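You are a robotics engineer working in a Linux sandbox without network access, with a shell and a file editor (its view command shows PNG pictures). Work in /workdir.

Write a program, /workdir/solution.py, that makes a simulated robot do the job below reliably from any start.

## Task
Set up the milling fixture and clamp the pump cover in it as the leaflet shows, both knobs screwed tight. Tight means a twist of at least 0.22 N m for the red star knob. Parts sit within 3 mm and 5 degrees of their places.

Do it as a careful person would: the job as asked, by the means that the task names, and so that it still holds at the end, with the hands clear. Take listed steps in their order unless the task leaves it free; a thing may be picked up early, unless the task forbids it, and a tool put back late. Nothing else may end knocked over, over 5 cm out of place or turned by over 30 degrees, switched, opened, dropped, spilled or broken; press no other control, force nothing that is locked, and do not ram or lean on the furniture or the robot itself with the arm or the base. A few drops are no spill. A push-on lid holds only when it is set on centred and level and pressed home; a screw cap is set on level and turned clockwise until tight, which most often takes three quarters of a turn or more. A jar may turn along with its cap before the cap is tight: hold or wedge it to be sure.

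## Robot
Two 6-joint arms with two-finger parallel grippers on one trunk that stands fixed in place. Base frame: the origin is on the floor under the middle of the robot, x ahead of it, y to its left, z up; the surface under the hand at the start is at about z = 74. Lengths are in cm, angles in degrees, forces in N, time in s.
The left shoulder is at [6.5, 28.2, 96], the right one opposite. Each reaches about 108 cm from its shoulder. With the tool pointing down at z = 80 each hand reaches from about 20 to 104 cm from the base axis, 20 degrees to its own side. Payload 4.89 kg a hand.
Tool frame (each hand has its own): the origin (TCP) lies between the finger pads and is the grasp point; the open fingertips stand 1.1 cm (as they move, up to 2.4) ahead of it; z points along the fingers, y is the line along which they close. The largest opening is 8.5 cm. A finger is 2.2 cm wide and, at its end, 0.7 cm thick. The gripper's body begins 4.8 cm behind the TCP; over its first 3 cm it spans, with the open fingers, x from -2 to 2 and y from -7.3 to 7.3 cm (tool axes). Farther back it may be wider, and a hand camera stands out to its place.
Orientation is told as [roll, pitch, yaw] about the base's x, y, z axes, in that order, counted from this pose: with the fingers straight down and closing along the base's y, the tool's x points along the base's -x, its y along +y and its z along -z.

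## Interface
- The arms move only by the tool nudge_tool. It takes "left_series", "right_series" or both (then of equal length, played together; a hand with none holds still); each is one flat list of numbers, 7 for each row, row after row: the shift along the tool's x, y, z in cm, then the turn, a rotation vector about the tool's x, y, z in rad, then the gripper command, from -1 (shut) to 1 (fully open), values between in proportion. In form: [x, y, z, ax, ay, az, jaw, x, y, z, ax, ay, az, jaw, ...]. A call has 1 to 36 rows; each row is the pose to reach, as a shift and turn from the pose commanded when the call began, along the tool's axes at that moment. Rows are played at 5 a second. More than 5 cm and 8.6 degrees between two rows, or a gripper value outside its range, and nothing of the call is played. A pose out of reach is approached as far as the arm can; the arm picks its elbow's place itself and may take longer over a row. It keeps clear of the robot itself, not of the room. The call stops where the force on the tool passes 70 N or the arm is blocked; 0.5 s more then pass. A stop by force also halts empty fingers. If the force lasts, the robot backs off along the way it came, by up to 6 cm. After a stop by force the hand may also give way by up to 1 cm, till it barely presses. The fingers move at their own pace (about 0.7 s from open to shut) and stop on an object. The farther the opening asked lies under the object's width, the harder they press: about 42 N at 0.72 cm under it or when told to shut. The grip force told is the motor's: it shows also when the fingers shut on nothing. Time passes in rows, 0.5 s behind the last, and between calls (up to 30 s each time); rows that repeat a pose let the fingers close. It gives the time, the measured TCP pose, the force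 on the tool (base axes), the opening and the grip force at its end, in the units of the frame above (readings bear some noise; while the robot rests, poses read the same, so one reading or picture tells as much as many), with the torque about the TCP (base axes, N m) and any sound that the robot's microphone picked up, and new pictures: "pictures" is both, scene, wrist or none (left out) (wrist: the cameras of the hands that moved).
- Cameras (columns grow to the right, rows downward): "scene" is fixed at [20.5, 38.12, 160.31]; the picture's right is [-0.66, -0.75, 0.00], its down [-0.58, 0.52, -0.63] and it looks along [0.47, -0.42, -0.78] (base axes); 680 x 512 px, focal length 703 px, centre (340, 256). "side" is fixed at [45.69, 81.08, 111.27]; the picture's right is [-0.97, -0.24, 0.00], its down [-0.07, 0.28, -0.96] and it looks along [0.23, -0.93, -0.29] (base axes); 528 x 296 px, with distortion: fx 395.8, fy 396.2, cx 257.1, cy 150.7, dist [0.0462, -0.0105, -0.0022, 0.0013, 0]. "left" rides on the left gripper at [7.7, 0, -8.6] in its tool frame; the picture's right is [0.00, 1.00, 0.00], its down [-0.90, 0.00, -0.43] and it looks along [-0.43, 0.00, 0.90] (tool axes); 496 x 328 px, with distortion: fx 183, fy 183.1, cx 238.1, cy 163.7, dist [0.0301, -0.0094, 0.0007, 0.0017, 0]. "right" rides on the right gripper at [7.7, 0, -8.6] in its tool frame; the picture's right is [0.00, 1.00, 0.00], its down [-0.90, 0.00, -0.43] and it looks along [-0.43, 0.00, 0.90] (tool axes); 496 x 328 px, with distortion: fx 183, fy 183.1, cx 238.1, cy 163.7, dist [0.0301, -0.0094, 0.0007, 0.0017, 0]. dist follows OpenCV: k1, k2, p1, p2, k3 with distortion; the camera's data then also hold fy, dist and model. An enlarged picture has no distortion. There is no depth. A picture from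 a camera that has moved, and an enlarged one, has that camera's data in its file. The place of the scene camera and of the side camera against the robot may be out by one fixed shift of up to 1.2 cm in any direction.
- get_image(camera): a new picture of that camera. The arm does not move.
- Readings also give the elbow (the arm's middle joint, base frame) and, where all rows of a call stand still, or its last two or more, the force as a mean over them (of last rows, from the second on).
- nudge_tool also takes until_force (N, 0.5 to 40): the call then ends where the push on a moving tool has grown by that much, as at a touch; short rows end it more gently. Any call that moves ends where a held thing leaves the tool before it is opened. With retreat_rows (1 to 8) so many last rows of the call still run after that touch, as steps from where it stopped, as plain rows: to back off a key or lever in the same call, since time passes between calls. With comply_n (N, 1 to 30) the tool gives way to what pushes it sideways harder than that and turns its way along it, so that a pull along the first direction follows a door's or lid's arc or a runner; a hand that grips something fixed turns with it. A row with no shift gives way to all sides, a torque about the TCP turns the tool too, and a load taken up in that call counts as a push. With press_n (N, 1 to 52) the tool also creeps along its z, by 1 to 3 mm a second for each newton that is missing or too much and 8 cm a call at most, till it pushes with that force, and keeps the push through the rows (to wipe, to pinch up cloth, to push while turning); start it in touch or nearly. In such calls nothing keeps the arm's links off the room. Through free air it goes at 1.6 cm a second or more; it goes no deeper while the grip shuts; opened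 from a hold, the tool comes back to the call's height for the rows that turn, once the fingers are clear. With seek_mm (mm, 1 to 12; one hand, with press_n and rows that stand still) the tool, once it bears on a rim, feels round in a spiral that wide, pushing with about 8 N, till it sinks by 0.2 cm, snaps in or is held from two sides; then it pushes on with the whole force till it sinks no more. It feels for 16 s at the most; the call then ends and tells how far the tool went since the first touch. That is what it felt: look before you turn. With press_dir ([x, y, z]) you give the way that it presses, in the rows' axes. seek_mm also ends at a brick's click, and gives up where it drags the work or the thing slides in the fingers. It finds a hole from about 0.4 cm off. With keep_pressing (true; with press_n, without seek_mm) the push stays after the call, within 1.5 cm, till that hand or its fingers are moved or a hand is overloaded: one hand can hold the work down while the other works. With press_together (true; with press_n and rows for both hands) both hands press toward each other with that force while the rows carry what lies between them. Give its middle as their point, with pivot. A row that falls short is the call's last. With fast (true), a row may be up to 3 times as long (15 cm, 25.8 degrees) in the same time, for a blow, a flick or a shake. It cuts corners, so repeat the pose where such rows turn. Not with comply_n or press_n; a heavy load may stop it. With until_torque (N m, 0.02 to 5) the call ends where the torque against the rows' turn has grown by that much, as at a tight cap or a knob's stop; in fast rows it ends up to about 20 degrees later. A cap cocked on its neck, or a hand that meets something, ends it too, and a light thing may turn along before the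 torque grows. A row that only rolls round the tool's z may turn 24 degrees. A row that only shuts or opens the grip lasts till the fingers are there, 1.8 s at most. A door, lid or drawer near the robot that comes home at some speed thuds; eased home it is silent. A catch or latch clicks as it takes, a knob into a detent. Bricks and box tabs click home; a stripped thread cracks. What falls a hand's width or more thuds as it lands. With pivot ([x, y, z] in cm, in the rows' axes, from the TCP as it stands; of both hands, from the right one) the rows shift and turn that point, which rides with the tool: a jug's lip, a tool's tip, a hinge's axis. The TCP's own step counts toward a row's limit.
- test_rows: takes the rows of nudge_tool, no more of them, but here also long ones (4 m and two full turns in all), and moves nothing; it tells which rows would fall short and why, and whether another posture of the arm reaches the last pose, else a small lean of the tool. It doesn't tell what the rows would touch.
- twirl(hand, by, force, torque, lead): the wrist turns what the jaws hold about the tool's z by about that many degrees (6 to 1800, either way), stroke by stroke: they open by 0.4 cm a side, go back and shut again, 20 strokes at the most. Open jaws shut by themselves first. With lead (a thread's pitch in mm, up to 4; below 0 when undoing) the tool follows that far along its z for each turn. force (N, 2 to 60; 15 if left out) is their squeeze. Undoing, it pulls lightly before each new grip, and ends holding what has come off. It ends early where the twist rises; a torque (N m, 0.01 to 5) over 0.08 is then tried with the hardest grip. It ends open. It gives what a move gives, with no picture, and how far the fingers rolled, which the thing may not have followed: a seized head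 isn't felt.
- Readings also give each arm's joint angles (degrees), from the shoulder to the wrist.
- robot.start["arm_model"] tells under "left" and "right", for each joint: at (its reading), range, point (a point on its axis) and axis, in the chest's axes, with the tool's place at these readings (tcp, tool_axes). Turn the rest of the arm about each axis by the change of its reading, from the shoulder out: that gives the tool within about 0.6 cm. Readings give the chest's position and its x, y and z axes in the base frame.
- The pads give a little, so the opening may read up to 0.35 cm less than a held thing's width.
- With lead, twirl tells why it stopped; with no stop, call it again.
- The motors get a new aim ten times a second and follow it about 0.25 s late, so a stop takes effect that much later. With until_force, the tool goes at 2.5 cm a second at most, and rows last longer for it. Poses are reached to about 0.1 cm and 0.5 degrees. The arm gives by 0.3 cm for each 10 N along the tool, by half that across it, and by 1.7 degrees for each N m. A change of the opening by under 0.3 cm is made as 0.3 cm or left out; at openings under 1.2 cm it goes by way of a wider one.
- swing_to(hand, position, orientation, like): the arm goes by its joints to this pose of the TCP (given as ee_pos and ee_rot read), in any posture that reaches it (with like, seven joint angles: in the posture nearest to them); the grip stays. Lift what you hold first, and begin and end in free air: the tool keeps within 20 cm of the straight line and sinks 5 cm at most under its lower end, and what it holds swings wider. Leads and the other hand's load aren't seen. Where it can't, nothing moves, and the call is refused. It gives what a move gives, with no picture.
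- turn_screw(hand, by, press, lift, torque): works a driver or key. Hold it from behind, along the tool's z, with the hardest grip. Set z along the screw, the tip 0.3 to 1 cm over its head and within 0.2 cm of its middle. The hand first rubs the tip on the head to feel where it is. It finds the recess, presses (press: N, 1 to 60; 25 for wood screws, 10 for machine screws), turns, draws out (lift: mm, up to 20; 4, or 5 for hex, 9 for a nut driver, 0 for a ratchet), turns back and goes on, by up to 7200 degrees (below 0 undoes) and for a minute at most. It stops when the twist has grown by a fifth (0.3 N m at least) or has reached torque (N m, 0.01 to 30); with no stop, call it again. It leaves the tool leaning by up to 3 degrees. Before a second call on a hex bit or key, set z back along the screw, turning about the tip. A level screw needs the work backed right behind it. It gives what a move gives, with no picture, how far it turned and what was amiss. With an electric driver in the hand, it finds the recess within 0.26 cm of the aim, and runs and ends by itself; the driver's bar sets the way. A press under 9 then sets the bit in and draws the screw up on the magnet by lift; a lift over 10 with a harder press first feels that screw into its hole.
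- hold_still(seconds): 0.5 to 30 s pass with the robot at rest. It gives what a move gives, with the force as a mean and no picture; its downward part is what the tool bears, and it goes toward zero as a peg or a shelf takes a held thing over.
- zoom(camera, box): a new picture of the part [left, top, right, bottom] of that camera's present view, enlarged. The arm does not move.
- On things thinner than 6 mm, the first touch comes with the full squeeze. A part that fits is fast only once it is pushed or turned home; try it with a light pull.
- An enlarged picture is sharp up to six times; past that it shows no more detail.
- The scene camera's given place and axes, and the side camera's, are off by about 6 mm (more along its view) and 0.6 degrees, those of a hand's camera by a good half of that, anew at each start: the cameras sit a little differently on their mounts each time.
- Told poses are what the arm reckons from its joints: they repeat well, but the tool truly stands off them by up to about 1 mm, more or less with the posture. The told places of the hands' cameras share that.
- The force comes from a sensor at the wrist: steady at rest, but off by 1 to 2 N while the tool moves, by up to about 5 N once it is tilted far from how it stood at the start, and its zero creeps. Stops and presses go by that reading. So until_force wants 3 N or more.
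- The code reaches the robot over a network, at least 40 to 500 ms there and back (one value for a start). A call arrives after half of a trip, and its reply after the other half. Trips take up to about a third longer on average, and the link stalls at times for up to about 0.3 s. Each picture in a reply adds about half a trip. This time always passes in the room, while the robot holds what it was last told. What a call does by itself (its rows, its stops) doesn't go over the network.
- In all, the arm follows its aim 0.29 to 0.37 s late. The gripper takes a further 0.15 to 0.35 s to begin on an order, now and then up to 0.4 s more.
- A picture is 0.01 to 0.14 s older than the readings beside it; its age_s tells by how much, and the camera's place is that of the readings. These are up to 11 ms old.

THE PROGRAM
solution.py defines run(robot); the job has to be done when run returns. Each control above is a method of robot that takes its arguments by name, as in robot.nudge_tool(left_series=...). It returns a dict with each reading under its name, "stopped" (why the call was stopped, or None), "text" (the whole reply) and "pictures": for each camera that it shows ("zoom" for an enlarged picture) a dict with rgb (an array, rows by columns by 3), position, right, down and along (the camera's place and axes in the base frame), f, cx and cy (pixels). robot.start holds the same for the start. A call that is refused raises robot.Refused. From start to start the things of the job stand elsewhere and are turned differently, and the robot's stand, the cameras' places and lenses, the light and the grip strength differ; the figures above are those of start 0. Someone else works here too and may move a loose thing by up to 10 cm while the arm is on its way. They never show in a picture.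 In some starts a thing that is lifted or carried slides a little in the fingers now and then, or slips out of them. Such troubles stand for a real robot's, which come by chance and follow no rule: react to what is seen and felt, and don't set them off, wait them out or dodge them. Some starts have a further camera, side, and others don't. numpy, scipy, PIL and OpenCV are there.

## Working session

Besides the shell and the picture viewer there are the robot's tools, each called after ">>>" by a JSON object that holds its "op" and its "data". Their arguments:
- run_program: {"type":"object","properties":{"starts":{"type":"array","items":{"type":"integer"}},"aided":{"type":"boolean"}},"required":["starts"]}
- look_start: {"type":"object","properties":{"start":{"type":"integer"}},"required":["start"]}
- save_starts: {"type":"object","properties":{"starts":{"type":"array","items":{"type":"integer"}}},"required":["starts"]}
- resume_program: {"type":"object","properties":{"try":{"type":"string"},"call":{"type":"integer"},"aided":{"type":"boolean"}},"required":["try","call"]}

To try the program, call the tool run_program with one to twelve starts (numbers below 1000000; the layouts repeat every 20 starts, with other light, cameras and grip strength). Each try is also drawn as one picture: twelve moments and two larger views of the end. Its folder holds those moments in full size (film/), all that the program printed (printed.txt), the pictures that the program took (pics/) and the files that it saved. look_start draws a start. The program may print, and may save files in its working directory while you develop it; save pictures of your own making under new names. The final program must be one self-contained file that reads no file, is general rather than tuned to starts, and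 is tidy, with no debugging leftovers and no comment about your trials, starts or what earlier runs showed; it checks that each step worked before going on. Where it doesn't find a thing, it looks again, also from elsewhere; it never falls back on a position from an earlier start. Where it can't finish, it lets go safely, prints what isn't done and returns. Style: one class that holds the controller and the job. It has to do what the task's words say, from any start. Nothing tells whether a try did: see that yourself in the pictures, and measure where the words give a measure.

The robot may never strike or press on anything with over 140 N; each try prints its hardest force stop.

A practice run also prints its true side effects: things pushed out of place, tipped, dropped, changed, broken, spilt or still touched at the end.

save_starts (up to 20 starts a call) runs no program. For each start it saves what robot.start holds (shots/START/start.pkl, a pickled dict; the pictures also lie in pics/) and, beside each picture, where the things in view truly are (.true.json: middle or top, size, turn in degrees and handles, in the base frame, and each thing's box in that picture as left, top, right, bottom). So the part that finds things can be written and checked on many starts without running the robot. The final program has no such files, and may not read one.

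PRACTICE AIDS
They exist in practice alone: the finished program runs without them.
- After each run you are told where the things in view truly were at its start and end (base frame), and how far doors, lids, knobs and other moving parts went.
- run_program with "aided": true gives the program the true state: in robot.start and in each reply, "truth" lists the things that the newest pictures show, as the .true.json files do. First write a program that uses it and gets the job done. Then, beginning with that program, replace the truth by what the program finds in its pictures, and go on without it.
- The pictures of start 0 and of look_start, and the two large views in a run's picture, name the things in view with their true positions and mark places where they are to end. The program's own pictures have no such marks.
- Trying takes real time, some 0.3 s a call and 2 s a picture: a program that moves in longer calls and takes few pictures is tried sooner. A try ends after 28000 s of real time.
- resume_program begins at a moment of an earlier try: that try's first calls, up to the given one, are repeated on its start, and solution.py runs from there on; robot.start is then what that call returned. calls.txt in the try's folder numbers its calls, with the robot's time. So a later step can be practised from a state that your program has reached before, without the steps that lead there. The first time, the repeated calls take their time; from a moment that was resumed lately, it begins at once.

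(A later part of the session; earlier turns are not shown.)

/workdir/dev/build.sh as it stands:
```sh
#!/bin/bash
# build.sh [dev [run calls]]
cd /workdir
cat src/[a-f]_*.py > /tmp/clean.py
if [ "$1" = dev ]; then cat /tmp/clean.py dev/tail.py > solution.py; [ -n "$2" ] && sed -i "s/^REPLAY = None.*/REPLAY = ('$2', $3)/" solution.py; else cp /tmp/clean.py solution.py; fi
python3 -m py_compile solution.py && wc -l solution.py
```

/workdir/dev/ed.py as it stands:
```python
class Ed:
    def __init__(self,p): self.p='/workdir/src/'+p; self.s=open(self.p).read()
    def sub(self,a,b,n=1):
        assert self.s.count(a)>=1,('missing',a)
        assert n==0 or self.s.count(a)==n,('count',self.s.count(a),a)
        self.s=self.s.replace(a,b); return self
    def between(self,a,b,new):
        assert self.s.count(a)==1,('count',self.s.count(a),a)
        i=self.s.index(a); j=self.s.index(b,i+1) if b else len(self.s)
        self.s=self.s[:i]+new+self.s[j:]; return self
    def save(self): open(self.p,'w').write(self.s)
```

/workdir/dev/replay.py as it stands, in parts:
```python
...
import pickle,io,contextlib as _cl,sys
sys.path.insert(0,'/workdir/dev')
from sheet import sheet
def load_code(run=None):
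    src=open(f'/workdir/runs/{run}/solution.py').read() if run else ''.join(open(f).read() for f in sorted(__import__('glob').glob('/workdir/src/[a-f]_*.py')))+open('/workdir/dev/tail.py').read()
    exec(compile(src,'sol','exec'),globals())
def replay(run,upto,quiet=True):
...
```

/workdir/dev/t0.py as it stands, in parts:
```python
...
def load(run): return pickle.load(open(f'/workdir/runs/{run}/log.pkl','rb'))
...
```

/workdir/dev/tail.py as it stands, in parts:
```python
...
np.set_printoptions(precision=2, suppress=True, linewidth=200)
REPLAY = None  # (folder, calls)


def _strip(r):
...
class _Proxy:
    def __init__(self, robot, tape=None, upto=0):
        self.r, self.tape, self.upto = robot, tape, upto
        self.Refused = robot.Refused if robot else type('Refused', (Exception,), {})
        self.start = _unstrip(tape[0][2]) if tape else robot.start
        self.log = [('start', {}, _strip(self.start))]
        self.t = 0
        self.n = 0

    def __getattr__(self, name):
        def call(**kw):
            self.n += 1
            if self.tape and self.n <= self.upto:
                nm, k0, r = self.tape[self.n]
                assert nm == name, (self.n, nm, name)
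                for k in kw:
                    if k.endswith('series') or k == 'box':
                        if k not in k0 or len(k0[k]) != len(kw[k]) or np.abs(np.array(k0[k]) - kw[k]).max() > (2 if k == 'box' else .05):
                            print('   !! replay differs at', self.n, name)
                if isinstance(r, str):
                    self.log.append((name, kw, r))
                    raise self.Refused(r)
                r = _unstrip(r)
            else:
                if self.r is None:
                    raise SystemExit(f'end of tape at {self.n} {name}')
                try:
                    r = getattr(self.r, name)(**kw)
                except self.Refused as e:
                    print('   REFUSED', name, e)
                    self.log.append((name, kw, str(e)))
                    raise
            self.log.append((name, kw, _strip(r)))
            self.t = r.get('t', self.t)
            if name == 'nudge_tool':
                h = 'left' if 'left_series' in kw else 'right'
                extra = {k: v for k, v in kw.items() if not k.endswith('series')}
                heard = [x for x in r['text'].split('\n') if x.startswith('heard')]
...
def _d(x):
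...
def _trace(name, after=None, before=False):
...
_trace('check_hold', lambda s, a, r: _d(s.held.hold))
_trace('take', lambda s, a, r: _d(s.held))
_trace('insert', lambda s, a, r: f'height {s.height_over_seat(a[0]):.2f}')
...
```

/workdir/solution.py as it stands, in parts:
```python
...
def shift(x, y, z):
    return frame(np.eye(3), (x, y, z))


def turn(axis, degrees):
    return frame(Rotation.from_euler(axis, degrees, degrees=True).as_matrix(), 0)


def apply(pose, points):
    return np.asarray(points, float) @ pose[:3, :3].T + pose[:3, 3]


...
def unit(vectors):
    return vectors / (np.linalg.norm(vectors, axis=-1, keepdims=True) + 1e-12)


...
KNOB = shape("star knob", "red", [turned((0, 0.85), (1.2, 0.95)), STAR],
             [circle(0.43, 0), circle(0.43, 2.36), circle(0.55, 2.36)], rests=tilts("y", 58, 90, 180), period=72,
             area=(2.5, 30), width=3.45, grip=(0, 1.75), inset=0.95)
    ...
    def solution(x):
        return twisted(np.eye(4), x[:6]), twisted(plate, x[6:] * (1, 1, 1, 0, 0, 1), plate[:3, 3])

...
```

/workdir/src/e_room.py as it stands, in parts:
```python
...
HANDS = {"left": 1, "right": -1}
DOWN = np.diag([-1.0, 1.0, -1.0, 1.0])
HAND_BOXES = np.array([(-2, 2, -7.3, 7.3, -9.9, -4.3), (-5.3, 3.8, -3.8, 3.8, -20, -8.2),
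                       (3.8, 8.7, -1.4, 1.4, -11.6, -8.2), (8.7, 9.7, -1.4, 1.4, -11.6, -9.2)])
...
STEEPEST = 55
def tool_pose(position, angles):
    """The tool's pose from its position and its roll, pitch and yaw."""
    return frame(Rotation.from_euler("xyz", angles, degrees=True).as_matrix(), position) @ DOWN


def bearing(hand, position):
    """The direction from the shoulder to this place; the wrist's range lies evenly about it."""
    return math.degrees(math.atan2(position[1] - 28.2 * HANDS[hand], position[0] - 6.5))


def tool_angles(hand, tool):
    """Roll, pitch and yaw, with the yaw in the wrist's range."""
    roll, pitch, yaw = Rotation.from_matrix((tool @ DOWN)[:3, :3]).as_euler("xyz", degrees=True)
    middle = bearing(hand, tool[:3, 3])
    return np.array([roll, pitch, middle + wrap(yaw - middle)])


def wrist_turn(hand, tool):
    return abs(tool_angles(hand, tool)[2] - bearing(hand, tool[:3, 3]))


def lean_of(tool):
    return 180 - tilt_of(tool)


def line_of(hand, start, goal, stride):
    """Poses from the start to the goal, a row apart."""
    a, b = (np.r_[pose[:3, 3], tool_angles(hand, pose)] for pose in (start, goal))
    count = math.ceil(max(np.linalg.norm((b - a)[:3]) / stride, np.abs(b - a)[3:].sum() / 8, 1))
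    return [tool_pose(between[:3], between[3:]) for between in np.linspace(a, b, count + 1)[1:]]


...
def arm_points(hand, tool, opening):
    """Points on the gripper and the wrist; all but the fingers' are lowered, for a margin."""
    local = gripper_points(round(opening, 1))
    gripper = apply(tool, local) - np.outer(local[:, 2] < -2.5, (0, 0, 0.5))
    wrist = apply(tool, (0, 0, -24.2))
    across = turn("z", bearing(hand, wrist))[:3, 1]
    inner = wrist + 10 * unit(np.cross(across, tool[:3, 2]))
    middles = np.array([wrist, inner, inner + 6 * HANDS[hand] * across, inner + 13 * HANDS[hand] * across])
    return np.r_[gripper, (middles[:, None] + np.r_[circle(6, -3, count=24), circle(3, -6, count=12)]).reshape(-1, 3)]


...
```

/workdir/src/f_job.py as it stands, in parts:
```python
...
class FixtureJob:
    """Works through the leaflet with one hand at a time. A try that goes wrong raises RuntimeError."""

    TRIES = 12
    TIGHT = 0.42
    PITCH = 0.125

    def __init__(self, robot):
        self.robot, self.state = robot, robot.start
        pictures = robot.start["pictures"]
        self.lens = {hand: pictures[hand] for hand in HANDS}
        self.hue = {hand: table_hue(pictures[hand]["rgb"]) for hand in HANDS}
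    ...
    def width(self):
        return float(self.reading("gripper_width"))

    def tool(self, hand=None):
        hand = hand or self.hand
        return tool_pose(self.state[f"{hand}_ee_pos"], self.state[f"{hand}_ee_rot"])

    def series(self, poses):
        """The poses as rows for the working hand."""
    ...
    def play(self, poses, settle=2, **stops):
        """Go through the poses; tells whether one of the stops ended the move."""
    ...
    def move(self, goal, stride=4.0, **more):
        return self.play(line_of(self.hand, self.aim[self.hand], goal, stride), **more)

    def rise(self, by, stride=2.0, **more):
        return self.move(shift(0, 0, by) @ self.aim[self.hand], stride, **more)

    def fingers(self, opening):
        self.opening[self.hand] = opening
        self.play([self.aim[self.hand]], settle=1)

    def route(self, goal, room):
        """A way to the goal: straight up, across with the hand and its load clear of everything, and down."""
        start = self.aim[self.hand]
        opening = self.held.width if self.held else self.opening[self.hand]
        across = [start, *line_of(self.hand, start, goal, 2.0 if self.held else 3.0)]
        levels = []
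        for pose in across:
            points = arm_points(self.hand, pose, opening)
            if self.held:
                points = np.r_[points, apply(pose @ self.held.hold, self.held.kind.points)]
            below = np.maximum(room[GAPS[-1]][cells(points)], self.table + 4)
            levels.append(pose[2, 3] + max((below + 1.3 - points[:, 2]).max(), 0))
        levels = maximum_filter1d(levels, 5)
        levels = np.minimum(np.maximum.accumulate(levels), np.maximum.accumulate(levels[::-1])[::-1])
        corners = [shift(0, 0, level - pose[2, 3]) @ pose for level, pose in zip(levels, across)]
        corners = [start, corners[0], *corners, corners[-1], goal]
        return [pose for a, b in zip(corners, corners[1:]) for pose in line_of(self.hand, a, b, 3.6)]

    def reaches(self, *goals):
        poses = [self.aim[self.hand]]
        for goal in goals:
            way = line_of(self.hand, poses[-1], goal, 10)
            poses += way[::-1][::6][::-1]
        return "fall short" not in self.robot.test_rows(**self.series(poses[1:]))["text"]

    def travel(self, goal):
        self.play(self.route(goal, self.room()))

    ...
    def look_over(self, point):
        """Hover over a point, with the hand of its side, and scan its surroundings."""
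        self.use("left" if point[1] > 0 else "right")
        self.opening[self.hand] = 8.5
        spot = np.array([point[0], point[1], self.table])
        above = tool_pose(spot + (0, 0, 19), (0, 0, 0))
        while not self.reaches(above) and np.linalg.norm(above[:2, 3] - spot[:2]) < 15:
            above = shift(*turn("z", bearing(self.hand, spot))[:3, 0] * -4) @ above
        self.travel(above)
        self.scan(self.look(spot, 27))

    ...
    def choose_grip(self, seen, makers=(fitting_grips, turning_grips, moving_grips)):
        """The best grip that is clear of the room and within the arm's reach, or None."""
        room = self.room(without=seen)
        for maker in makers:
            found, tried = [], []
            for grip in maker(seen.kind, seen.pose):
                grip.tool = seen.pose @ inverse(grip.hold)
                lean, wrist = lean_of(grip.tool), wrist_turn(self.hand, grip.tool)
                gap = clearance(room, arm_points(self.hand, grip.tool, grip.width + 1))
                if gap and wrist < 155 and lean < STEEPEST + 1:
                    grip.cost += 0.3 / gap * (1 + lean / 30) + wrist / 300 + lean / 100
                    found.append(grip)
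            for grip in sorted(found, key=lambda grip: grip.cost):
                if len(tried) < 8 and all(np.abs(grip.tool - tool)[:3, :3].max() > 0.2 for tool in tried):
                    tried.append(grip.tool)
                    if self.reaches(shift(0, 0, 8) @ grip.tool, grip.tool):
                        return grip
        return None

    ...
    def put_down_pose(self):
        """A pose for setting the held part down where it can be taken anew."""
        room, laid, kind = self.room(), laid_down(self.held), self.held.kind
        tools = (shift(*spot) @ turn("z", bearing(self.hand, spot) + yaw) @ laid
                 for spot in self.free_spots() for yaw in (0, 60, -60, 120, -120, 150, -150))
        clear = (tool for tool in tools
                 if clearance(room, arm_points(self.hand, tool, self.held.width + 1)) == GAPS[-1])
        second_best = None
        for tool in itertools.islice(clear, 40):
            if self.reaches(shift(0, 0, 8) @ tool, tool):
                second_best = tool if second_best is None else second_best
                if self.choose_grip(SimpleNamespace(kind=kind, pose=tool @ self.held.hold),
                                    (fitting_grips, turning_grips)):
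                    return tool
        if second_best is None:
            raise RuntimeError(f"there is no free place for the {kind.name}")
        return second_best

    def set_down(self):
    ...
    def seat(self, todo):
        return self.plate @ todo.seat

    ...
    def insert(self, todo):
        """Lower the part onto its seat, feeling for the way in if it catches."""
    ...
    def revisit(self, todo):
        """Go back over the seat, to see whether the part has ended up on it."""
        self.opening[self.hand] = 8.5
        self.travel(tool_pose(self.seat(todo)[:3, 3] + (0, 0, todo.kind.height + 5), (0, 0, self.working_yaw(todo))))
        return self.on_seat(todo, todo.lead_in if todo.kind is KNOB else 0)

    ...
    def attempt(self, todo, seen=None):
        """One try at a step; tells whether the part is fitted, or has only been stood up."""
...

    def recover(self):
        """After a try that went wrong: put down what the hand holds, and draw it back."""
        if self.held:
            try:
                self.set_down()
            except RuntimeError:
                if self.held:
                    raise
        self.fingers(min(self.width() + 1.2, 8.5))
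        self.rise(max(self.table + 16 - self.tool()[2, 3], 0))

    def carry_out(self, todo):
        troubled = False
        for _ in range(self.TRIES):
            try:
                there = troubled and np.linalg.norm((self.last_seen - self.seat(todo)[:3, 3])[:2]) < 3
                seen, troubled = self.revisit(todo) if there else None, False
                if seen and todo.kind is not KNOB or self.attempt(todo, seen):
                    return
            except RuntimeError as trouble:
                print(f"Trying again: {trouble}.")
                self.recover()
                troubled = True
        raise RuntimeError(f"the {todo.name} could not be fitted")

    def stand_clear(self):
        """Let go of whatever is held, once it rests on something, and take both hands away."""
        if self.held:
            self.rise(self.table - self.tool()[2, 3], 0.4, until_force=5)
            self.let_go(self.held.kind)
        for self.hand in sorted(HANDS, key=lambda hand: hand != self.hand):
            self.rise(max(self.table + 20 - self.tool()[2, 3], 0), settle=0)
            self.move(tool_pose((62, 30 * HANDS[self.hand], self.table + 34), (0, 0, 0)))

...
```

View /workdir/runs/013_start17/film.png

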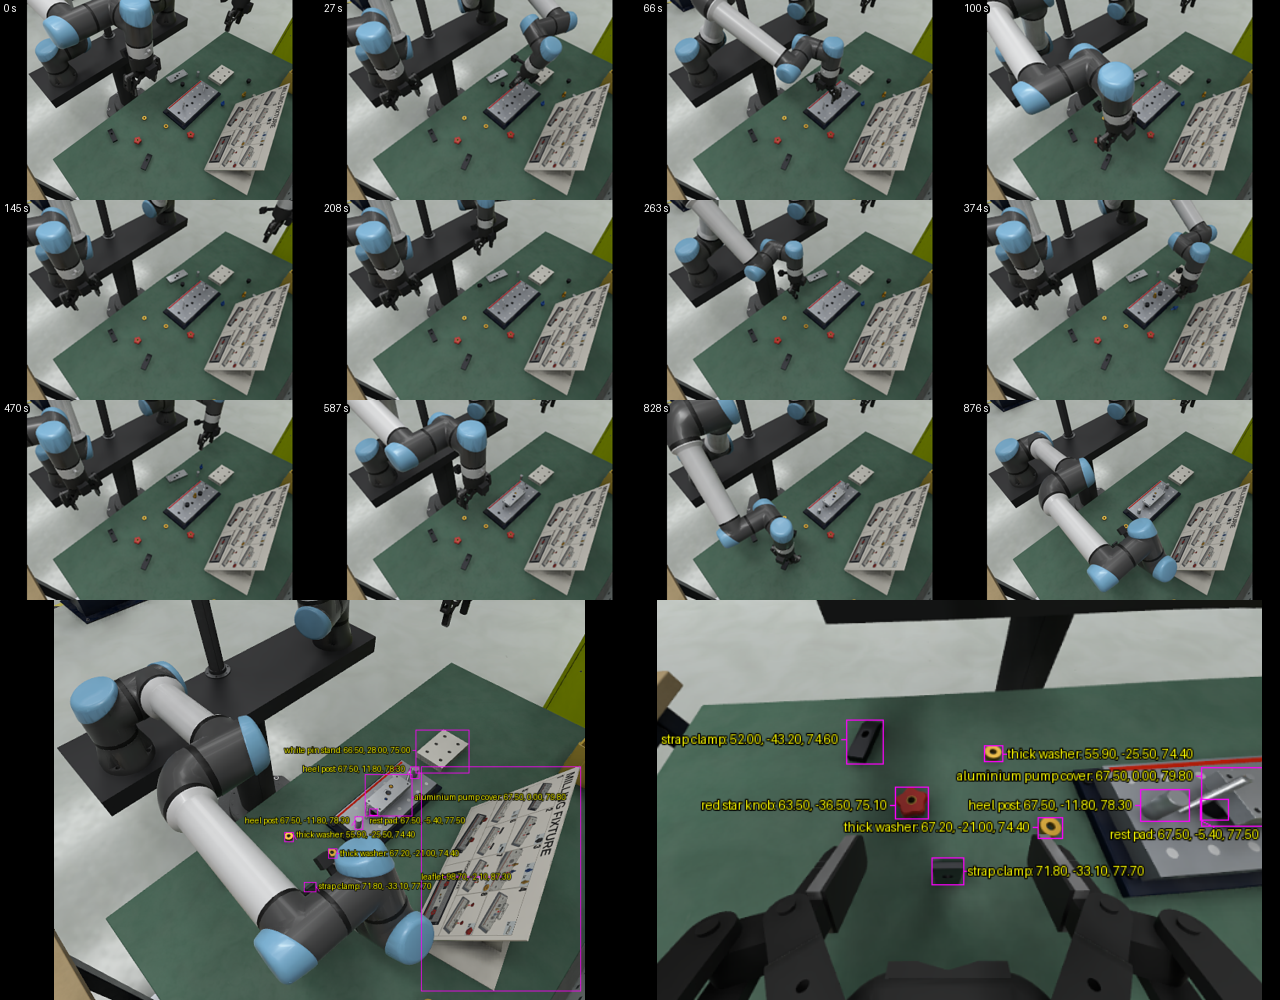

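```bash
cd /workdir; sed -n 172,192p runs/013_start17/log.txt | cut -c1-250; python3 - <<'E'
import pickle,numpy as np
t=pickle.load(open('/workdir/runs/013_start17/tape.pkl','rb'))
for n in range(357,len(t)):
    nm,kw,r=t[n]
    if isinstance(r,str): print(n,nm,r); continue
    if nm=='zoom': continue
    if nm=='test_rows': print(n,r['text'][:300]); continue
    s=kw.get('right_series') or kw.get('left_series')
    print(n,nm,len(s)//7,np.round(s[-7:],2),r['right_ee_pos'],r['right_ee_rot'],r['right_joint angles'],r['stopped'], [l for l in r['text'].split('\n') if not l.startswith(('left','right','chest','t:'))])
print(t[0][2]['arm_model']['right'])
E
```

```text
  [830s #342 r] take(<strap [ 73.71 -40.04  74.72] tilt 0 yaw -67 q 0.88>) -> None <grip fit at [ 73.56 -39.68  76.68] lean 0 yaw -67 pitch 0 w 2.4 cost 0.4>
      #343 {} rows 33 pos [72.31, -30.4, 82.01] F [-0.3, -0.5, 0.1] Tz -0.02 w 0.0 stopped in row 9 (right hand): the held thing left the tool; the commanded pose is now the 
Trying again: the strap slipped out of the fingers.
[832s #343 r] recover() ...
[837s #345 r] attempt(strap (left), None) ...
  [840s #348 r] look_over([ 72.31 -30.4   82.01]) -> None 
  [845s #351 r] look_over([ 72.91 -34.53  74.7 ]) -> None 
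  [845s #352 r] inspect(<strap [ 72.86 -34.53  74.7 ] tilt 180 yaw -7 q 0.75>) -> <strap [ 72.92 -34.5   74.69] tilt 180 yaw -7 q 0.87> 
      #356 {'until_force': 7} rows 8 pos [71.7, -34.37, 76.78] F [0.7, -0.1, 0.5] Tz -0.03 w 3.36  
  [855s #357 r] take(<strap [ 72.92 -34.5   74.69] tilt 180 yaw -7 q 0.87>) -> None <grip turn at [ 71.82 -34.37  76.73] lean 35 yaw -7 pitch 55 w 2.4 cost 5.2>
[855s #357 r] set_down() ...
  [855s #359 r] put_down_pose() -> <[ 74.04 -33.2   78.94] tilt 125.0 yaw 175.8> 
  [861s #361 r] check_hold() -> True <[-0.03  0.04  1.8 ] tilt 35.1 yaw 179.9>
      #363 {'until_force': 3.5} rows 9 pos [74.08, -33.18, 78.85] F [-1.0, -0.7, -0.9] Tz -0.07 w 2.41  
[870s #365 r] attempt(strap (left), None) ...
Trying again: the right arm did not get through: None.
[872s #367 r] recover() ...
Stopped: the right arm did not get through: None.
Not done: strap (left), strap (right), washer (left), washer (right), star knob (left), star knob (right)
END t 875.6 calls 370 cpu 175
357 nudge_tool 2 [ 0.  0.  0.  0.  0.  0. -1.] [71.7, -34.38, 76.78] [-0.1, -35.0, -7.4] [-4.4, 42.4, 0.0, 116.4, 193.7, 91.8, 2.5] None []
358 every row is in reach
359 every row is in reach
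360 nudge_tool 19 [-4.46  1.43 -2.58  0.01  1.57 -0.06 -1.  ] [74.04, -33.17, 81.4] [-0.3, 54.9, -4.6] [-3.9, 83.3, 0.0, 3.0, 31.4, 89.8, 0.4] None []
362 nudge_tool 5 [-1.42  0.01  0.99  0.    0.   -0.   -1.  ] [73.98, -33.18, 79.69] [-0.3, 54.9, -4.6] [-3.9, 81.8, 0.0, 8.6, 35.5, 89.8, 0.4] None []
363 nudge_tool 9 [-0.74 -0.    0.5   0.    0.   -0.   -1.  ] [74.08, -33.18, 78.85] [-0.3, 54.9, -4.6] [-3.9, 82.8, 0.0, 7.7, 35.6, 89.8, 0.3] None []
364 nudge_tool 2 [ 0.   0.   0.   0.   0.   0.  -0.2] [74.03, -33.27, 78.84] [-0.3, 54.9, -4.5] [-4.0, 82.2, 0.0, 9.1, 36.3, 89.9, 0.3] None []
365 nudge_tool 4 [ 3.28 -0.   -2.3  -0.    0.    0.   -0.2 ] [73.9, -33.28, 82.79] [-0.3, 54.9, -4.6] [-4.0, 82.0, 0.0, 3.5, 30.7, 89.9, 0.3] None []
366 every row is in reach
367 nudge_tool 14 [ 9.53  0.12 -4.4   0.03 -0.96 -0.07  1.  ] [73.89, -33.22, 83.66] [-0.3, 54.7, -4.6] [-4.0, 81.9, 0.0, 2.4, 29.6, 89.8, 0.3] None []
368 nudge_tool 2 [0. 0. 0. 0. 0. 0. 1.] [73.89, -33.21, 83.66] [-0.3, 54.7, -4.6] [-4.0, 82.0, 0.0, 2.4, 29.6, 89.8, 0.3] None []
369 nudge_tool 6 [ 5.27 -0.02 -3.73  0.    0.   -0.    1.  ] [73.63, -33.27, 85.98] [-0.3, 54.6, -4.6] [-4.0, 80.9, 0.0, 1.1, 27.5, 89.8, 0.3] None []
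370 nudge_tool 5 [ 6.63 -0.02 -4.71  0.    0.   -0.    1.  ] [73.47, -33.26, 87.64] [0.4, 54.3, -4.0] [-4.1, 78.9, 0.0, 2.8, 27.4, 89.7, -0.1] None []
{'at': [-0.41, 11.12, 0.0, 84.65, 95.84, 90.02, -0.48], 'range': [[-170.0, 170.0], [-95.0, 112.0], [0.0, 0.0], [2.0, 164.0], [-66.0, 273.0], [-170.0, 170.0], [-175.0, 175.0]], 'point': [[6.0, -42.0, 0.0], [6.1, -28.2, 0.0], [6.1, -28.2, 0.0], [14.2, -41.36, 41.7], [53.2, -41.63, 37.76], [53.29, -28.93, 37.76], [63.31, -29.01, 27.77]], 'axis': [[0.0, 0.0, 1.0], [0.0071, 1.0, 0.0], [0.0, 0.0, 0.0], [0.0071, 1.0, 0.0], [-0.0071, -1.0, 0.0], [-1.0, 0.0071, -0.0012], [0.0012, -0.0004, -1.0]], 'slides': [False, False, False, False, False, False, False], 'tcp': [63.32, -29.01, 13.57], 'tool_axes': [[-1.0, -0.0013, -0.0012], [-0.0013, 1.0, -0.0004], [0.0012, -0.0004, -1.0]]}
```

```bash
cd /workdir; sed -n '/attempt(large pin/,/attempt(small pin/p' runs/013_start27/log.txt | cut -c1-230; sed -n '/attempt(washer/,/attempt(star/p' runs/013_start34/log.txt | cut -c1-230 | head -32; python3 - <<'E'
import pickle,numpy as np,glob
t=pickle.load(open('/workdir/runs/013_start17/tape.pkl','rb'))
print(t[367][2]['text'])
for f in sorted(glob.glob('/workdir/shots/*/start.pkl'))[:20]:
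    s=pickle.load(open(f,'rb')); print(f.split('/')[-2],s['chest position'],s['chest axes'][0],s['arm_model']['right']['point'][0],s['arm_model']['left']['point'][0],end=' | ')
E
```

```text
[234s #95 l] attempt(large pin (left), None) ...
  [239s #98 l] look_over([63.1   8.05 75.38]) -> None 
  [239s #99 l] inspect(<large pin [63.14  8.07 75.38] tilt 69 yaw -92 q 0.79>) -> <large pin [63.16  8.09 75.38] tilt 69 yaw -92 q 0.80> 
      #103 {'until_force': 7} rows 10 pos [63.23, 7.75, 77.35] F [0.6, 0.3, 1.1] Tz 0.03 w 3.03  
  [253s #104 l] take(<large pin [63.16  8.09 75.38] tilt 69 yaw -92 q 0.80>) -> None <grip turn at [63.14  7.68 77.26] lean 19 yaw -92 pitch -50 w 2.0 cost 3.3>
[253s #104 l] set_down() ...
  [253s #106 l] put_down_pose() -> <[46.34 18.45 77.52] tilt 130.0 yaw 166.2> 
  [260s #108 l] check_hold() -> True <[ 1.31 -0.    3.66] tilt 130.1 yaw 179.6>
      #110 {'until_force': 3.5} rows 10 pos [46.08, 18.45, 77.43] F [-3.5, -0.2, 2.7] Tz 0.09 w 1.95  
[269s #112 l] attempt(large pin (left), None) ...
  [273s #115 l] look_over([47.98 18.01 76.36]) -> None 
  [273s #116 l] inspect(<large pin [47.66 18.03 76.36] tilt 0 yaw -13 q 0.75>) -> <large pin [47.68 18.06 76.42] tilt 0 yaw -0 q 0.83> 
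      #120 {'until_force': 7} rows 13 pos [47.66, 18.09, 78.13] F [0.0, -0.1, 0.4] Tz 0.0 w 3.03  
  [286s #121 l] take(<large pin [47.68 18.06 76.42] tilt 0 yaw -0 q 0.83>) -> None <grip fit at [47.68 18.06 78.07] lean 0 yaw -18 pitch 0 w 2.0 cost 0.2>
      #122 {} rows 23 pos [49.67, 14.45, 83.5] F [-1.1, 0.3, 0.1] Tz -0.01 w 0.0 stopped in row 6 (left hand): the held thing left the tool; the commanded pose is now the  
Trying again: the large pin slipped out of the fingers.
[288s #122 l] recover() ...
[292s #124 l] attempt(large pin (left), None) ...
  [295s #127 l] look_over([49.67 14.45 83.5 ]) -> None 
  [302s #130 l] look_over([47.66 17.99 76.42]) -> None 
  [302s #131 l] inspect(<large pin [47.64 17.98 76.42] tilt 0 yaw 0 q 0.78>) -> <large pin [47.67 17.99 76.41] tilt 0 yaw 0 q 0.82> 
      #135 {'until_force': 7} rows 13 pos [47.67, 18.02, 78.06] F [-1.0, 0.3, 0.8] Tz -0.01 w 3.0  
  [315s #136 l] take(<large pin [47.67 17.99 76.41] tilt 0 yaw 0 q 0.82>) -> None <grip fit at [47.67 17.99 78.07] lean 0 yaw -20 pitch 0 w 2.0 cost 0.2>
      #137 {} rows 24 pos [48.74, 15.96, 83.4] F [-1.0, 0.2, 0.8] Tz -0.01 w 0.0 stopped in row 5 (left hand): the held thing left the tool; the commanded pose is now the  
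Trying again: the large pin slipped out of the fingers.
[316s #137 l] recover() ...
[320s #139 l] attempt(large pin (left), None) ...
  [323s #142 l] look_over([48.74 15.96 83.4 ]) -> None 
  [329s #145 l] look_over([47.57 18.06 76.42]) -> None 
  [329s #146 l] inspect(<large pin [47.56 18.12 76.42] tilt 0 yaw 0 q 0.76>) -> <large pin [47.59 18.13 76.42] tilt 0 yaw 0 q 0.83> 
      #150 {'until_force': 7} rows 12 pos [47.58, 18.08, 78.1] F [-0.5, 0.2, 1.6] Tz 0.0 w 3.03  
  [342s #151 l] take(<large pin [47.59 18.13 76.42] tilt 0 yaw 0 q 0.83>) -> None <grip fit at [47.59 18.13 78.07] lean 0 yaw -7 pitch 0 w 2.0 cost 0.2>
      #152 {} rows 24 pos [53.59, 7.08, 83.46] F [-0.8, -0.1, 0.7] Tz -0.02 w 0.0 stopped in row 10 (left hand): the held thing left the tool; the commanded pose is now the 
Trying again: the large pin slipped out of the fingers.
[345s #152 l] recover() ...
[349s #154 l] attempt(large pin (left), None) ...
  [352s #157 l] look_over([53.59  7.08 83.46]) -> None 
  [359s #160 l] look_over([47.18 19.59 75.11]) -> None 
  [359s #161 l] inspect(<large pin [47.12 19.63 75.11] tilt 90 yaw 64 q 0.82>) -> <large pin [47.15 19.66 75.1 ] tilt 90 yaw -106 q 0.89> 
      #165 {'until_force': 7} rows 10 pos [47.35, 19.96, 76.71] F [-2.1, 1.2, 0.0] Tz 0.19 w 2.97  
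  [374s #166 l] take(<large pin [47.15 19.66 75.1 ] tilt 90 yaw -106 q 0.89>) -> None <grip turn at [47.27 19.91 76.72] lean 40 yaw 64 pitch -50 w 2.0 cost 3.2>
[374s #166 l] set_down() ...
  [374s #168 l] put_down_pose() -> <[46.39 21.24 76.76] tilt 130.0 yaw 170.2> 
  [381s #170 l] check_hold() -> True <[0.8  0.03 3.09] tilt 130.7 yaw 179.2>
      #172 {'until_force': 3.5} rows 9 pos [46.25, 21.32, 76.7] F [-2.8, -0.2, 5.4] Tz 0.02 w 2.01  
[389s #174 l] attempt(large pin (left), None) ...
  [393s #177 l] look_over([48.05 21.04 76.4 ]) -> None 
  [393s #178 l] inspect(<large pin [47.97 21.   76.4 ] tilt 1 yaw -9 q 0.78>) -> <large pin [47.99 21.02 76.4 ] tilt 1 yaw -9 q 0.82> 
      #182 {'until_force': 7} rows 13 pos [47.97, 21.09, 78.06] F [-0.8, 0.0, 1.2] Tz 0.01 w 2.97  
  [405s #183 l] take(<large pin [47.99 21.02 76.4 ] tilt 1 yaw -9 q 0.82>) -> None <grip fit at [47.97 21.04 78.06] lean 1 yaw -16 pitch 0 w 2.0 cost 0.2>
  [411s #185 l] check_hold() -> True <[-0.01  0.02  4.01] tilt 179.4 yaw 172.7>
      #187 {'until_force': 6} rows 12 pos [61.73, -7.99, 80.06] F [-1.3, -0.1, 4.4] Tz -0.01 w 1.95  
  [417s #187 l] insert(large pin (left)) -> None height 0.01
  [420s #190 l] on_seat(large pin (left)) -> <large pin [61.78 -7.96 78.32] tilt 0 yaw -90 q 0.89> 
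[420s #190 l] attempt(small pin (right), None) ...
[420s #208 r] attempt(washer (left), None) ...
  [431s #212 l] look_over([67.89  8.07 74.5 ]) -> None 
  [431s #213 l] inspect(<washer [67.89  8.1  74.5 ] tilt 0 yaw -0 q 0.86>) -> <washer [67.91  8.13 74.5 ] tilt 0 yaw -0 q 0.82> 
      #217 {'until_force': 7} rows 7 pos [67.91, 8.07, 76.64] F [0.8, -0.1, 0.4] Tz 0.03 w 3.28  
  [440s #218 l] take(<washer [67.91  8.13 74.5 ] tilt 0 yaw -0 q 0.82>) -> None <grip fit at [67.91  8.13 76.62] lean 0 yaw -17 pitch 0 w 2.3 cost 0.2>
  [444s #220 l] check_hold() -> True <[0.02 0.02 2.56] tilt 179.3 yaw 163.4>
      #222 {'until_force': 6} rows 13 pos [52.46, 13.67, 84.44] F [-0.3, 0.3, 4.5] Tz 0.01 w 2.27  
  [449s #222 l] insert(washer (left)) -> None height 0.11
  [453s #225 l] on_seat(washer (left)) -> <washer [52.49 13.78 82.23] tilt 0 yaw -90 q 0.87> 
[453s #225 l] attempt(washer (right), None) ...
  [462s #229 r] look_over([ 62.72 -13.82  74.5 ]) -> None 
  [462s #230 r] inspect(<washer [ 62.7  -14.06  74.5 ] tilt 0 yaw 1 q 0.83>) -> <washer [ 62.71 -14.04  74.51] tilt 0 yaw 0 q 0.84> 
      #234 {'until_force': 7} rows 7 pos [62.74, -14.04, 76.62] F [-0.1, -0.2, 0.0] Tz 0.02 w 3.33  
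  [473s #235 r] take(<washer [ 62.71 -14.04  74.51] tilt 0 yaw 0 q 0.84>) -> None <grip fit at [ 62.71 -14.04  76.63] lean 0 yaw -18 pitch 0 w 2.3 cost 0.3>
      #236 {} rows 17 pos [57.29, -8.54, 86.13] F [0.3, -0.5, -0.2] Tz -0.01 w 0.0 stopped in row 9 (right hand): the held thing left the tool; the commanded pose is now the 
Trying again: the washer slipped out of the fingers.
[476s #236 r] recover() ...
[478s #238 r] attempt(washer (right), None) ...
  [482s #241 r] look_over([57.29 -8.54 86.13]) -> None 
  [487s #244 r] look_over([ 60.59 -11.47  75.26]) -> None 
  [487s #245 r] inspect(<washer [ 60.6  -11.49  75.26] tilt 90 yaw -77 q 0.81>) -> <washer [ 60.6  -11.43  75.26] tilt 90 yaw -82 q 0.81> 
      #249 {'until_force': 7} rows 10 pos [61.0, -12.78, 76.74] F [1.6, -1.0, 0.9] Tz 0.09 w 3.28  
  [500s #250 r] take(<washer [ 60.6  -11.43  75.26] tilt 90 yaw -82 q 0.81>) -> None <grip turn at [ 61.02 -12.86  76.74] lean 45 yaw -74 pitch -45 w 2.3 cost 4.9>
[500s #250 r] set_down() ...
  [500s #252 r] put_down_pose() -> <[ 58.53 -18.24  76.7 ] tilt 135.0 yaw -169.2> 
      #253 {} rows 29 pos [60.84, -13.22, 82.31] F [1.5, -0.8, 0.4] Tz 0.07 w 0.0 stopped in row 5 (right hand): the held thing left the tool; the commanded pose is now the 
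Trying again: the washer slipped out of the fingers.
[502s #253 r] recover() ...
[506s #255 r] attempt(washer (right), None) ...
  [511s #258 r] look_over([ 60.84 -13.22  82.31]) -> None 
  [515s #261 r] look_over([ 62.9 -10.8  74.5]) -> None 
  [515s #262 r] inspect(<washer [ 62.89 -10.8   74.5 ] tilt 0 yaw 0 q 0.83>) -> <washer [ 62.92 -10.77  74.51] tilt 0 yaw 0 q 0.83> 
t: 871.7
left_ee_pos: [49.92, 46.0, 104.04]
left_ee_rot: [0.0, -0.1, 0.1]
left_wrist_force: [-0.1, -0.2, 0.0]
left_ft_torque: [0.01, 0.0, 0.02]
left_gripper_width: 8.48
left_finger_force: 0.0
left_joint angles: [-22.9, -8.1, 0.0, 112.6, 104.6, 89.9, -22.8]
left_elbow: [0.81, 38.99, 138.09]
right_ee_pos: [73.89, -33.22, 83.66]
right_ee_rot: [-0.3, 54.7, -4.6]
right_wrist_force: [-1.0, -0.6, -0.9]
right_ft_torque: [0.08, -0.01, -0.06]
right_gripper_width: 8.51
right_finger_force: 0.2
right_joint angles: [-4.0, 81.9, 0.0, 2.4, 29.6, 89.8, 0.3]
right_elbow: [48.0, -44.19, 102.02]
right hand out of reach, approached as far as the arm can: row 1 (row 1: joint 3 at its end (1 is at the shoulder); short by 1.8 cm and 0.0 degrees)
right joints allow a turn about the tool's z of: [170.0, -170.0]
chest position: [-0.01, 0.0, 96.02]
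chest axes: [[1.0, 0.0, 0.0], [0.0, 1.0, 0.0], [0.0, 0.0, 1.0]]
0 [-0.01, -0.0, 95.99] [1.0, 0.0, 0.0] [6.0, -42.0, 0.0] [6.0, 42.0, 0.0] | 1 [-0.01, 0.01, 96.0] [1.0, 0.0, 0.0] [6.0, -42.0, 0.0] [6.0, 42.0, 0.0] | 10 [-0.01, -0.0, 96.0] [1.0, 0.0004, 0.0] [6.0, -42.0, 0.0] [6.0, 42.0, 0.0] | 11 [0.01, -0.01, 96.0] [1.0, 0.0004, 0.0] [6.0, -42.0, 0.0] [6.0, 42.0, 0.0] | 12 [-0.01, 0.0, 95.99] [1.0, 0.0004, 0.0] [6.0, -42.0, 0.0] [6.0, 42.0, 0.0] | 13 [0.0, -0.01, 96.02] [1.0, 0.0, 0.0] [6.0, -42.0, 0.0] [6.0, 42.0, 0.0] | 14 [-0.01, -0.01, 96.0] [1.0, 0.0004, 0.0] [6.0, -42.0, 0.0] [6.0, 42.0, 0.0] | 15 [-0.02, 0.01, 96.0] [1.0, 0.0, 0.0] [6.0, -42.0, 0.0] [6.0, 42.0, 0.0] | 16 [0.01, 0.01, 95.98] [1.0, 0.0, 0.0] [6.0, -42.0, 0.0] [6.0, 42.0, 0.0] | 17 [-0.01, 0.0, 96.02] [1.0, 0.0004, 0.0] [6.0, -42.0, 0.0] [6.0, 42.0, 0.0] | 18 [0.01, 0.01, 95.99] [1.0, 0.0, 0.0] [6.0, -42.0, 0.0] [6.0, 42.0, 0.0] | 19 [-0.01, 0.0, 96.0] [1.0, 0.0, 0.0] [6.0, -42.0, 0.0] [6.0, 42.0, 0.0] | 2 [0.0, 0.0, 96.0] [1.0, 0.0, 0.0] [6.0, -42.0, 0.0] [6.0, 42.0, 0.0] | 3 [-0.0, -0.02, 96.01] [1.0, 0.0, 0.0] [6.0, -42.0, 0.0] [6.0, 42.0, 0.0] | 4 [-0.01, -0.01, 96.0] [1.0, 0.0, 0.0] [6.0, -42.0, 0.0] [6.0, 42.0, 0.0] | 5 [-0.01, -0.0, 96.02] [1.0, 0.0, 0.0] [6.0, -42.0, 0.0] [6.0, 42.0, 0.0] | 6 [0.0, -0.01, 95.99] [1.0, 0.0, 0.0] [6.0, -42.0, 0.0] [6.0, 42.0, 0.0] | 7 [0.02, -0.02, 96.0] [1.0, 0.0004, 0.0] [6.0, -42.0, 0.0] [6.0, 42.0, 0.0] | 8 [-0.01, 0.01, 95.96] [1.0, 0.0, 0.0] [6.0, -42.0, 0.0] [6.0, 42.0, 0.0] | 9 [-0.02, 0.01, 96.02] [1.0, 0.0, 0.0] [6.0, -42.0, 0.0] [6.0, 42.0, 0.0] | 
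```

```bash
cd /workdir; grep -h "left the tool" runs/01[23]_*/log.txt runs/012*/printed.txt 2>/dev/null | sed -E 's/ +#([0-9]+) (\{[^}]*\}) rows ([0-9]+) pos (\[[^]]*\]).*stopped in row ([0-9]+).*/\2 rows \3 at \5 \4/' | tr '\n' ';'
python3 - <<'E'
import sys; sys.path.insert(0,'/workdir/dev')
from ed import Ed
e=Ed('e_room.py')
e.sub('''DOWN = np.diag([-1.0, 1.0, -1.0, 1.0])
''','''SHOULDERS = {hand: np.array([6.0, 42.0 * side, 96.0]) for hand, side in HANDS.items()}
ARM_LENGTH, WRIST_OFFSET, WRIST_LINK, HAND_LENGTH = 81.2, 13.3, 10.0, 24.2
DOWN = np.diag([-1.0, 1.0, -1.0, 1.0])
''')
e.between("def bearing(","def tool_angles",'''def bearing(hand, position):
    """The direction in which the arm stretches to this place; the wrist's range lies evenly about it."""
    x, y = position[:2] - SHOULDERS[hand][:2]
    return math.degrees(math.atan2(y, x) + HANDS[hand] * math.asin(min(WRIST_OFFSET / math.hypot(x, y), 1)))


def wrist_of(hand, tool):
    """The wrist's outer and inner end, and the level directions along and across the arm."""
    outer = apply(tool, (0, 0, -HAND_LENGTH))
    along, across = turn("z", bearing(hand, outer))[:3, :2].T
    return outer, outer + WRIST_LINK * unit(np.cross(across, tool[:3, 2])), along, across


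def overreach(hand, tool):
    """How far the pose lies beyond the arm's reach; below 0, how much there is to spare."""
    _, inner, along, _ = wrist_of(hand, tool)
    arm = inner - SHOULDERS[hand]
    return arm @ along - math.sqrt(ARM_LENGTH ** 2 - arm[2] ** 2)


def drawn_in(hand, tool):
    """The pose, drawn toward the shoulder as far as it is out of reach."""
    return shift(*-wrist_of(hand, tool)[2] * max(overreach(hand, tool), 0)) @ tool


''')
e.sub('''    wrist = apply(tool, (0, 0, -24.2))
    across = turn("z", bearing(hand, wrist))[:3, 1]
    inner = wrist + 10 * unit(np.cross(across, tool[:3, 2]))
    middles = np.array([wrist, inner, inner + 6 * HANDS[hand] * across, inner + 13 * HANDS[hand] * across])
''','''    outer, inner, _, across = wrist_of(hand, tool)
    middles = np.array([outer, *[inner + HANDS[hand] * across * WRIST_OFFSET * share for share in (0, 0.5, 1)]])
''')
e.save()
e=Ed('f_job.py')
e.sub("TRIES = 12","TRIES = 20")
e.sub("return self.play(line_of(self.hand, self.aim[self.hand], goal, stride), **more)","return self.play(line_of(self.hand, self.aim[self.hand], drawn_in(self.hand, goal), stride), **more)")
e.sub('''        across = [start, *line_of(self.hand, start, goal, 2.0 if self.held else 3.0)]
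''','''        across = [drawn_in(self.hand, pose) for pose in (start, *line_of(self.hand, start, goal, 2.0))]
''')
e.sub('''        corners = [shift(0, 0, level - pose[2, 3]) @ pose for level, pose in zip(levels, across)]
        corners = [start, corners[0], *corners, corners[-1], goal]
''','''        corners = [drawn_in(self.hand, shift(0, 0, level - pose[2, 3]) @ pose) for level, pose in zip(levels, across)]
        corners = [start, corners[0], *corners, corners[-1], across[-1]]
''')
e.sub("line_of(self.hand, start, goal, 2.0))]","line_of(self.hand, start, goal, stride))]")
e.sub('''        opening = self.held.width if self.held else self.opening[self.hand]
''','''        opening, stride = (self.held.width, 2.0) if self.held else (self.opening[self.hand], 3.0)
''')
e.between("    def reaches(self","    def travel",'''    def reaches(self, tool, spare=0.0):
        """Whether the hand can come down to this pose from above."""
        above = shift(0, 0, 8) @ tool
        if overreach(self.hand, above) > -spare:
            return False
        way = [drawn_in(self.hand, pose) for pose in line_of(self.hand, self.aim[self.hand], above, 10)[::-6]]
        return "fall short" not in self.robot.test_rows(**self.series([*way[::-1], tool]))["text"]

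''')
e.sub('''        above = tool_pose(spot + (0, 0, 19), (0, 0, 0))
        while not self.reaches(above) and np.linalg.norm(above[:2, 3] - spot[:2]) < 15:
            above = shift(*turn("z", bearing(self.hand, spot))[:3, 0] * -4) @ above
        self.travel(above)
''','''        self.travel(tool_pose(spot + (0, 0, 19), (0, 0, 0)))
''')
e.sub("if self.reaches(shift(0, 0, 8) @ grip.tool, grip.tool):","if self.reaches(grip.tool):")
e.sub("if gap and wrist < 155 and lean < STEEPEST + 1:","if gap and wrist < 155 and lean < STEEPEST + 1 and overreach(self.hand, grip.tool) < -1:")
e.sub('''            if self.reaches(shift(0, 0, 8) @ tool, tool):''','''            if self.reaches(tool, spare=4):''')
e.between("    def recover(self):","    def stand_clear",'''    def recover(self):
        """After a try that went wrong: put down what the hand holds, and draw it back."""
        if self.held:
            self.set_down()
        self.fingers(min(self.width() + 1.2, 8.5))
        self.rise(max(self.table + 16 - self.tool()[2, 3], 0))

    def carry_out(self, todo):
        troubled = False
        for _ in range(self.TRIES):
            try:
                seen = None
                if troubled:
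                    self.recover()
                    at_seat = np.linalg.norm((self.last_seen - self.seat(todo)[:3, 3])[:2]) < 3
                    seen, troubled = self.revisit(todo) if at_seat else None, False
                if seen and todo.kind is not KNOB or self.attempt(todo, seen):
                    return
            except RuntimeError as trouble:
                print(f"Trying again: {trouble}.")
                troubled = True
        raise RuntimeError(f"the {todo.name} could not be fitted")

''')
e.save()
t=open('/workdir/dev/tail.py').read()
t=t.replace('''REPLAY = None  # (folder, calls)
''','''REPLAY = None  # (folder, calls)
STRESS = 0.0
''')
t=t.replace('''                try:
                    r = getattr(self.r, name)(**kw)
''','''                try:
                    r = self.drop(kw) if name == 'nudge_tool' and self.armed else getattr(self.r, name)(**kw)
''')
t=t.replace('''        self.n = 0
''','''        self.n = 0
        self.armed = False
        self.rng = np.random.default_rng(int(self.start['pictures']['left']['rgb'].sum()))

    def drop(self, kw):
        self.armed = False
        key = next(k for k in kw if k.endswith('series'))
        rows = np.array(kw[key]).reshape(-1, 7)
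        if len(kw) > 1 or len(rows) < 8:
            return self.r.nudge_tool(**kw)
        k = int(self.rng.integers(2, min(len(rows) - 3, 11) if self.rng.random() < 0.6 else len(rows) - 3))
        rows = rows[:k + 4].copy()
        rows[k:, 6] = min((self.w + 1.5) / 4.25 - 1, 1)
        self.r.nudge_tool(**{key: rows.ravel().tolist()})
        r = self.r.nudge_tool(**{key: [0, 0, 0, 0, 0, 0, -1] * 2})
        r['stopped'] = f'STRESS row {k}: the held thing left the tool'
        return r
''')
t=t.replace('''_trace('take', lambda s, a, r: _d(s.held))''','''def _took(s, a, r):
    s.robot.armed, s.robot.w = s.robot.rng.random() < STRESS, s.width()
    return _d(s.held)


_trace('take', _took)''')
open('/workdir/dev/tail.py','w').write(t)
b=open('/workdir/dev/build.sh').read()
b=b.replace('python3 -m py_compile','[ -n "$STRESS" ] && sed -i "s/^STRESS = .*/STRESS = $STRESS/" solution.py\npython3 -m py_compile')
open('/workdir/dev/build.sh','w').write(b)
E
STRESS=0.42 dev/build.sh dev; python3 - <<'E'
exec(open('/workdir/dev/replay.py').read()); load_code()
t=pickle.load(open('/workdir/runs/013_start17/tape.pkl','rb'))
for n in (357,360,363,365,367,369,370):
    r=t[n][2]; T=tool_pose(r['right_ee_pos'],r['right_ee_rot']); j=r['right_joint angles']
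    L=math.sqrt(42.5**2+39.2**2+2*42.5*39.2*math.cos(math.radians(j[3])))
    print(n,round(overreach('right',T),2),round(L-81.2,2),round(bearing('right',apply(T,(0,0,-24.2))),1),j[0])
r=t[367][2]; T=tool_pose(r['left_ee_pos'],r['left_ee_rot']); print(bearing('left',T[:3,3]), r['left_joint angles'])
E
```

```text
{} rows 18 at 13 [66.33, 5.36, 87.28];{} rows 16 at 5 [78.33, 8.59, 83.47];{} rows 19 at 10 [62.92, 14.04, 83.69];{} rows 33 at 9 [72.31, -30.4, 82.01];{} rows 23 at 6 [49.67, 14.45, 83.5];{} rows 24 at 5 [48.74, 15.96, 83.4];{} rows 24 at 10 [53.59, 7.08, 83.46];{} rows 25 at 5 [56.85, 30.21, 83.36];{} rows 18 at 5 [55.18, -4.05, 83.23];{} rows 17 at 9 [57.29, -8.54, 86.13];{} rows 29 at 5 [60.84, -13.22, 82.31];{} rows 19 at 11 [72.84, 9.65, 87.49];{} rows 22 at 11 [77.49, 17.31, 87.1];{} rows 27 at 8 [87.42, 11.76, 84.09];1559 solution.py
357 -38.14 -38.06 -4.3 -4.4
360 0.48 0.47 -3.9 -3.9
363 0.32 0.32 -3.9 -3.9
365 0.47 0.46 -4.0 -4.0
367 0.5 0.48 -3.9 -4.0
369 0.51 0.5 -4.0 -4.0
370 0.5 0.48 -4.0 -4.1
22.756075036516656 [-22.9, -8.1, 0.0, 112.6, 104.6, 89.9, -22.8]
```

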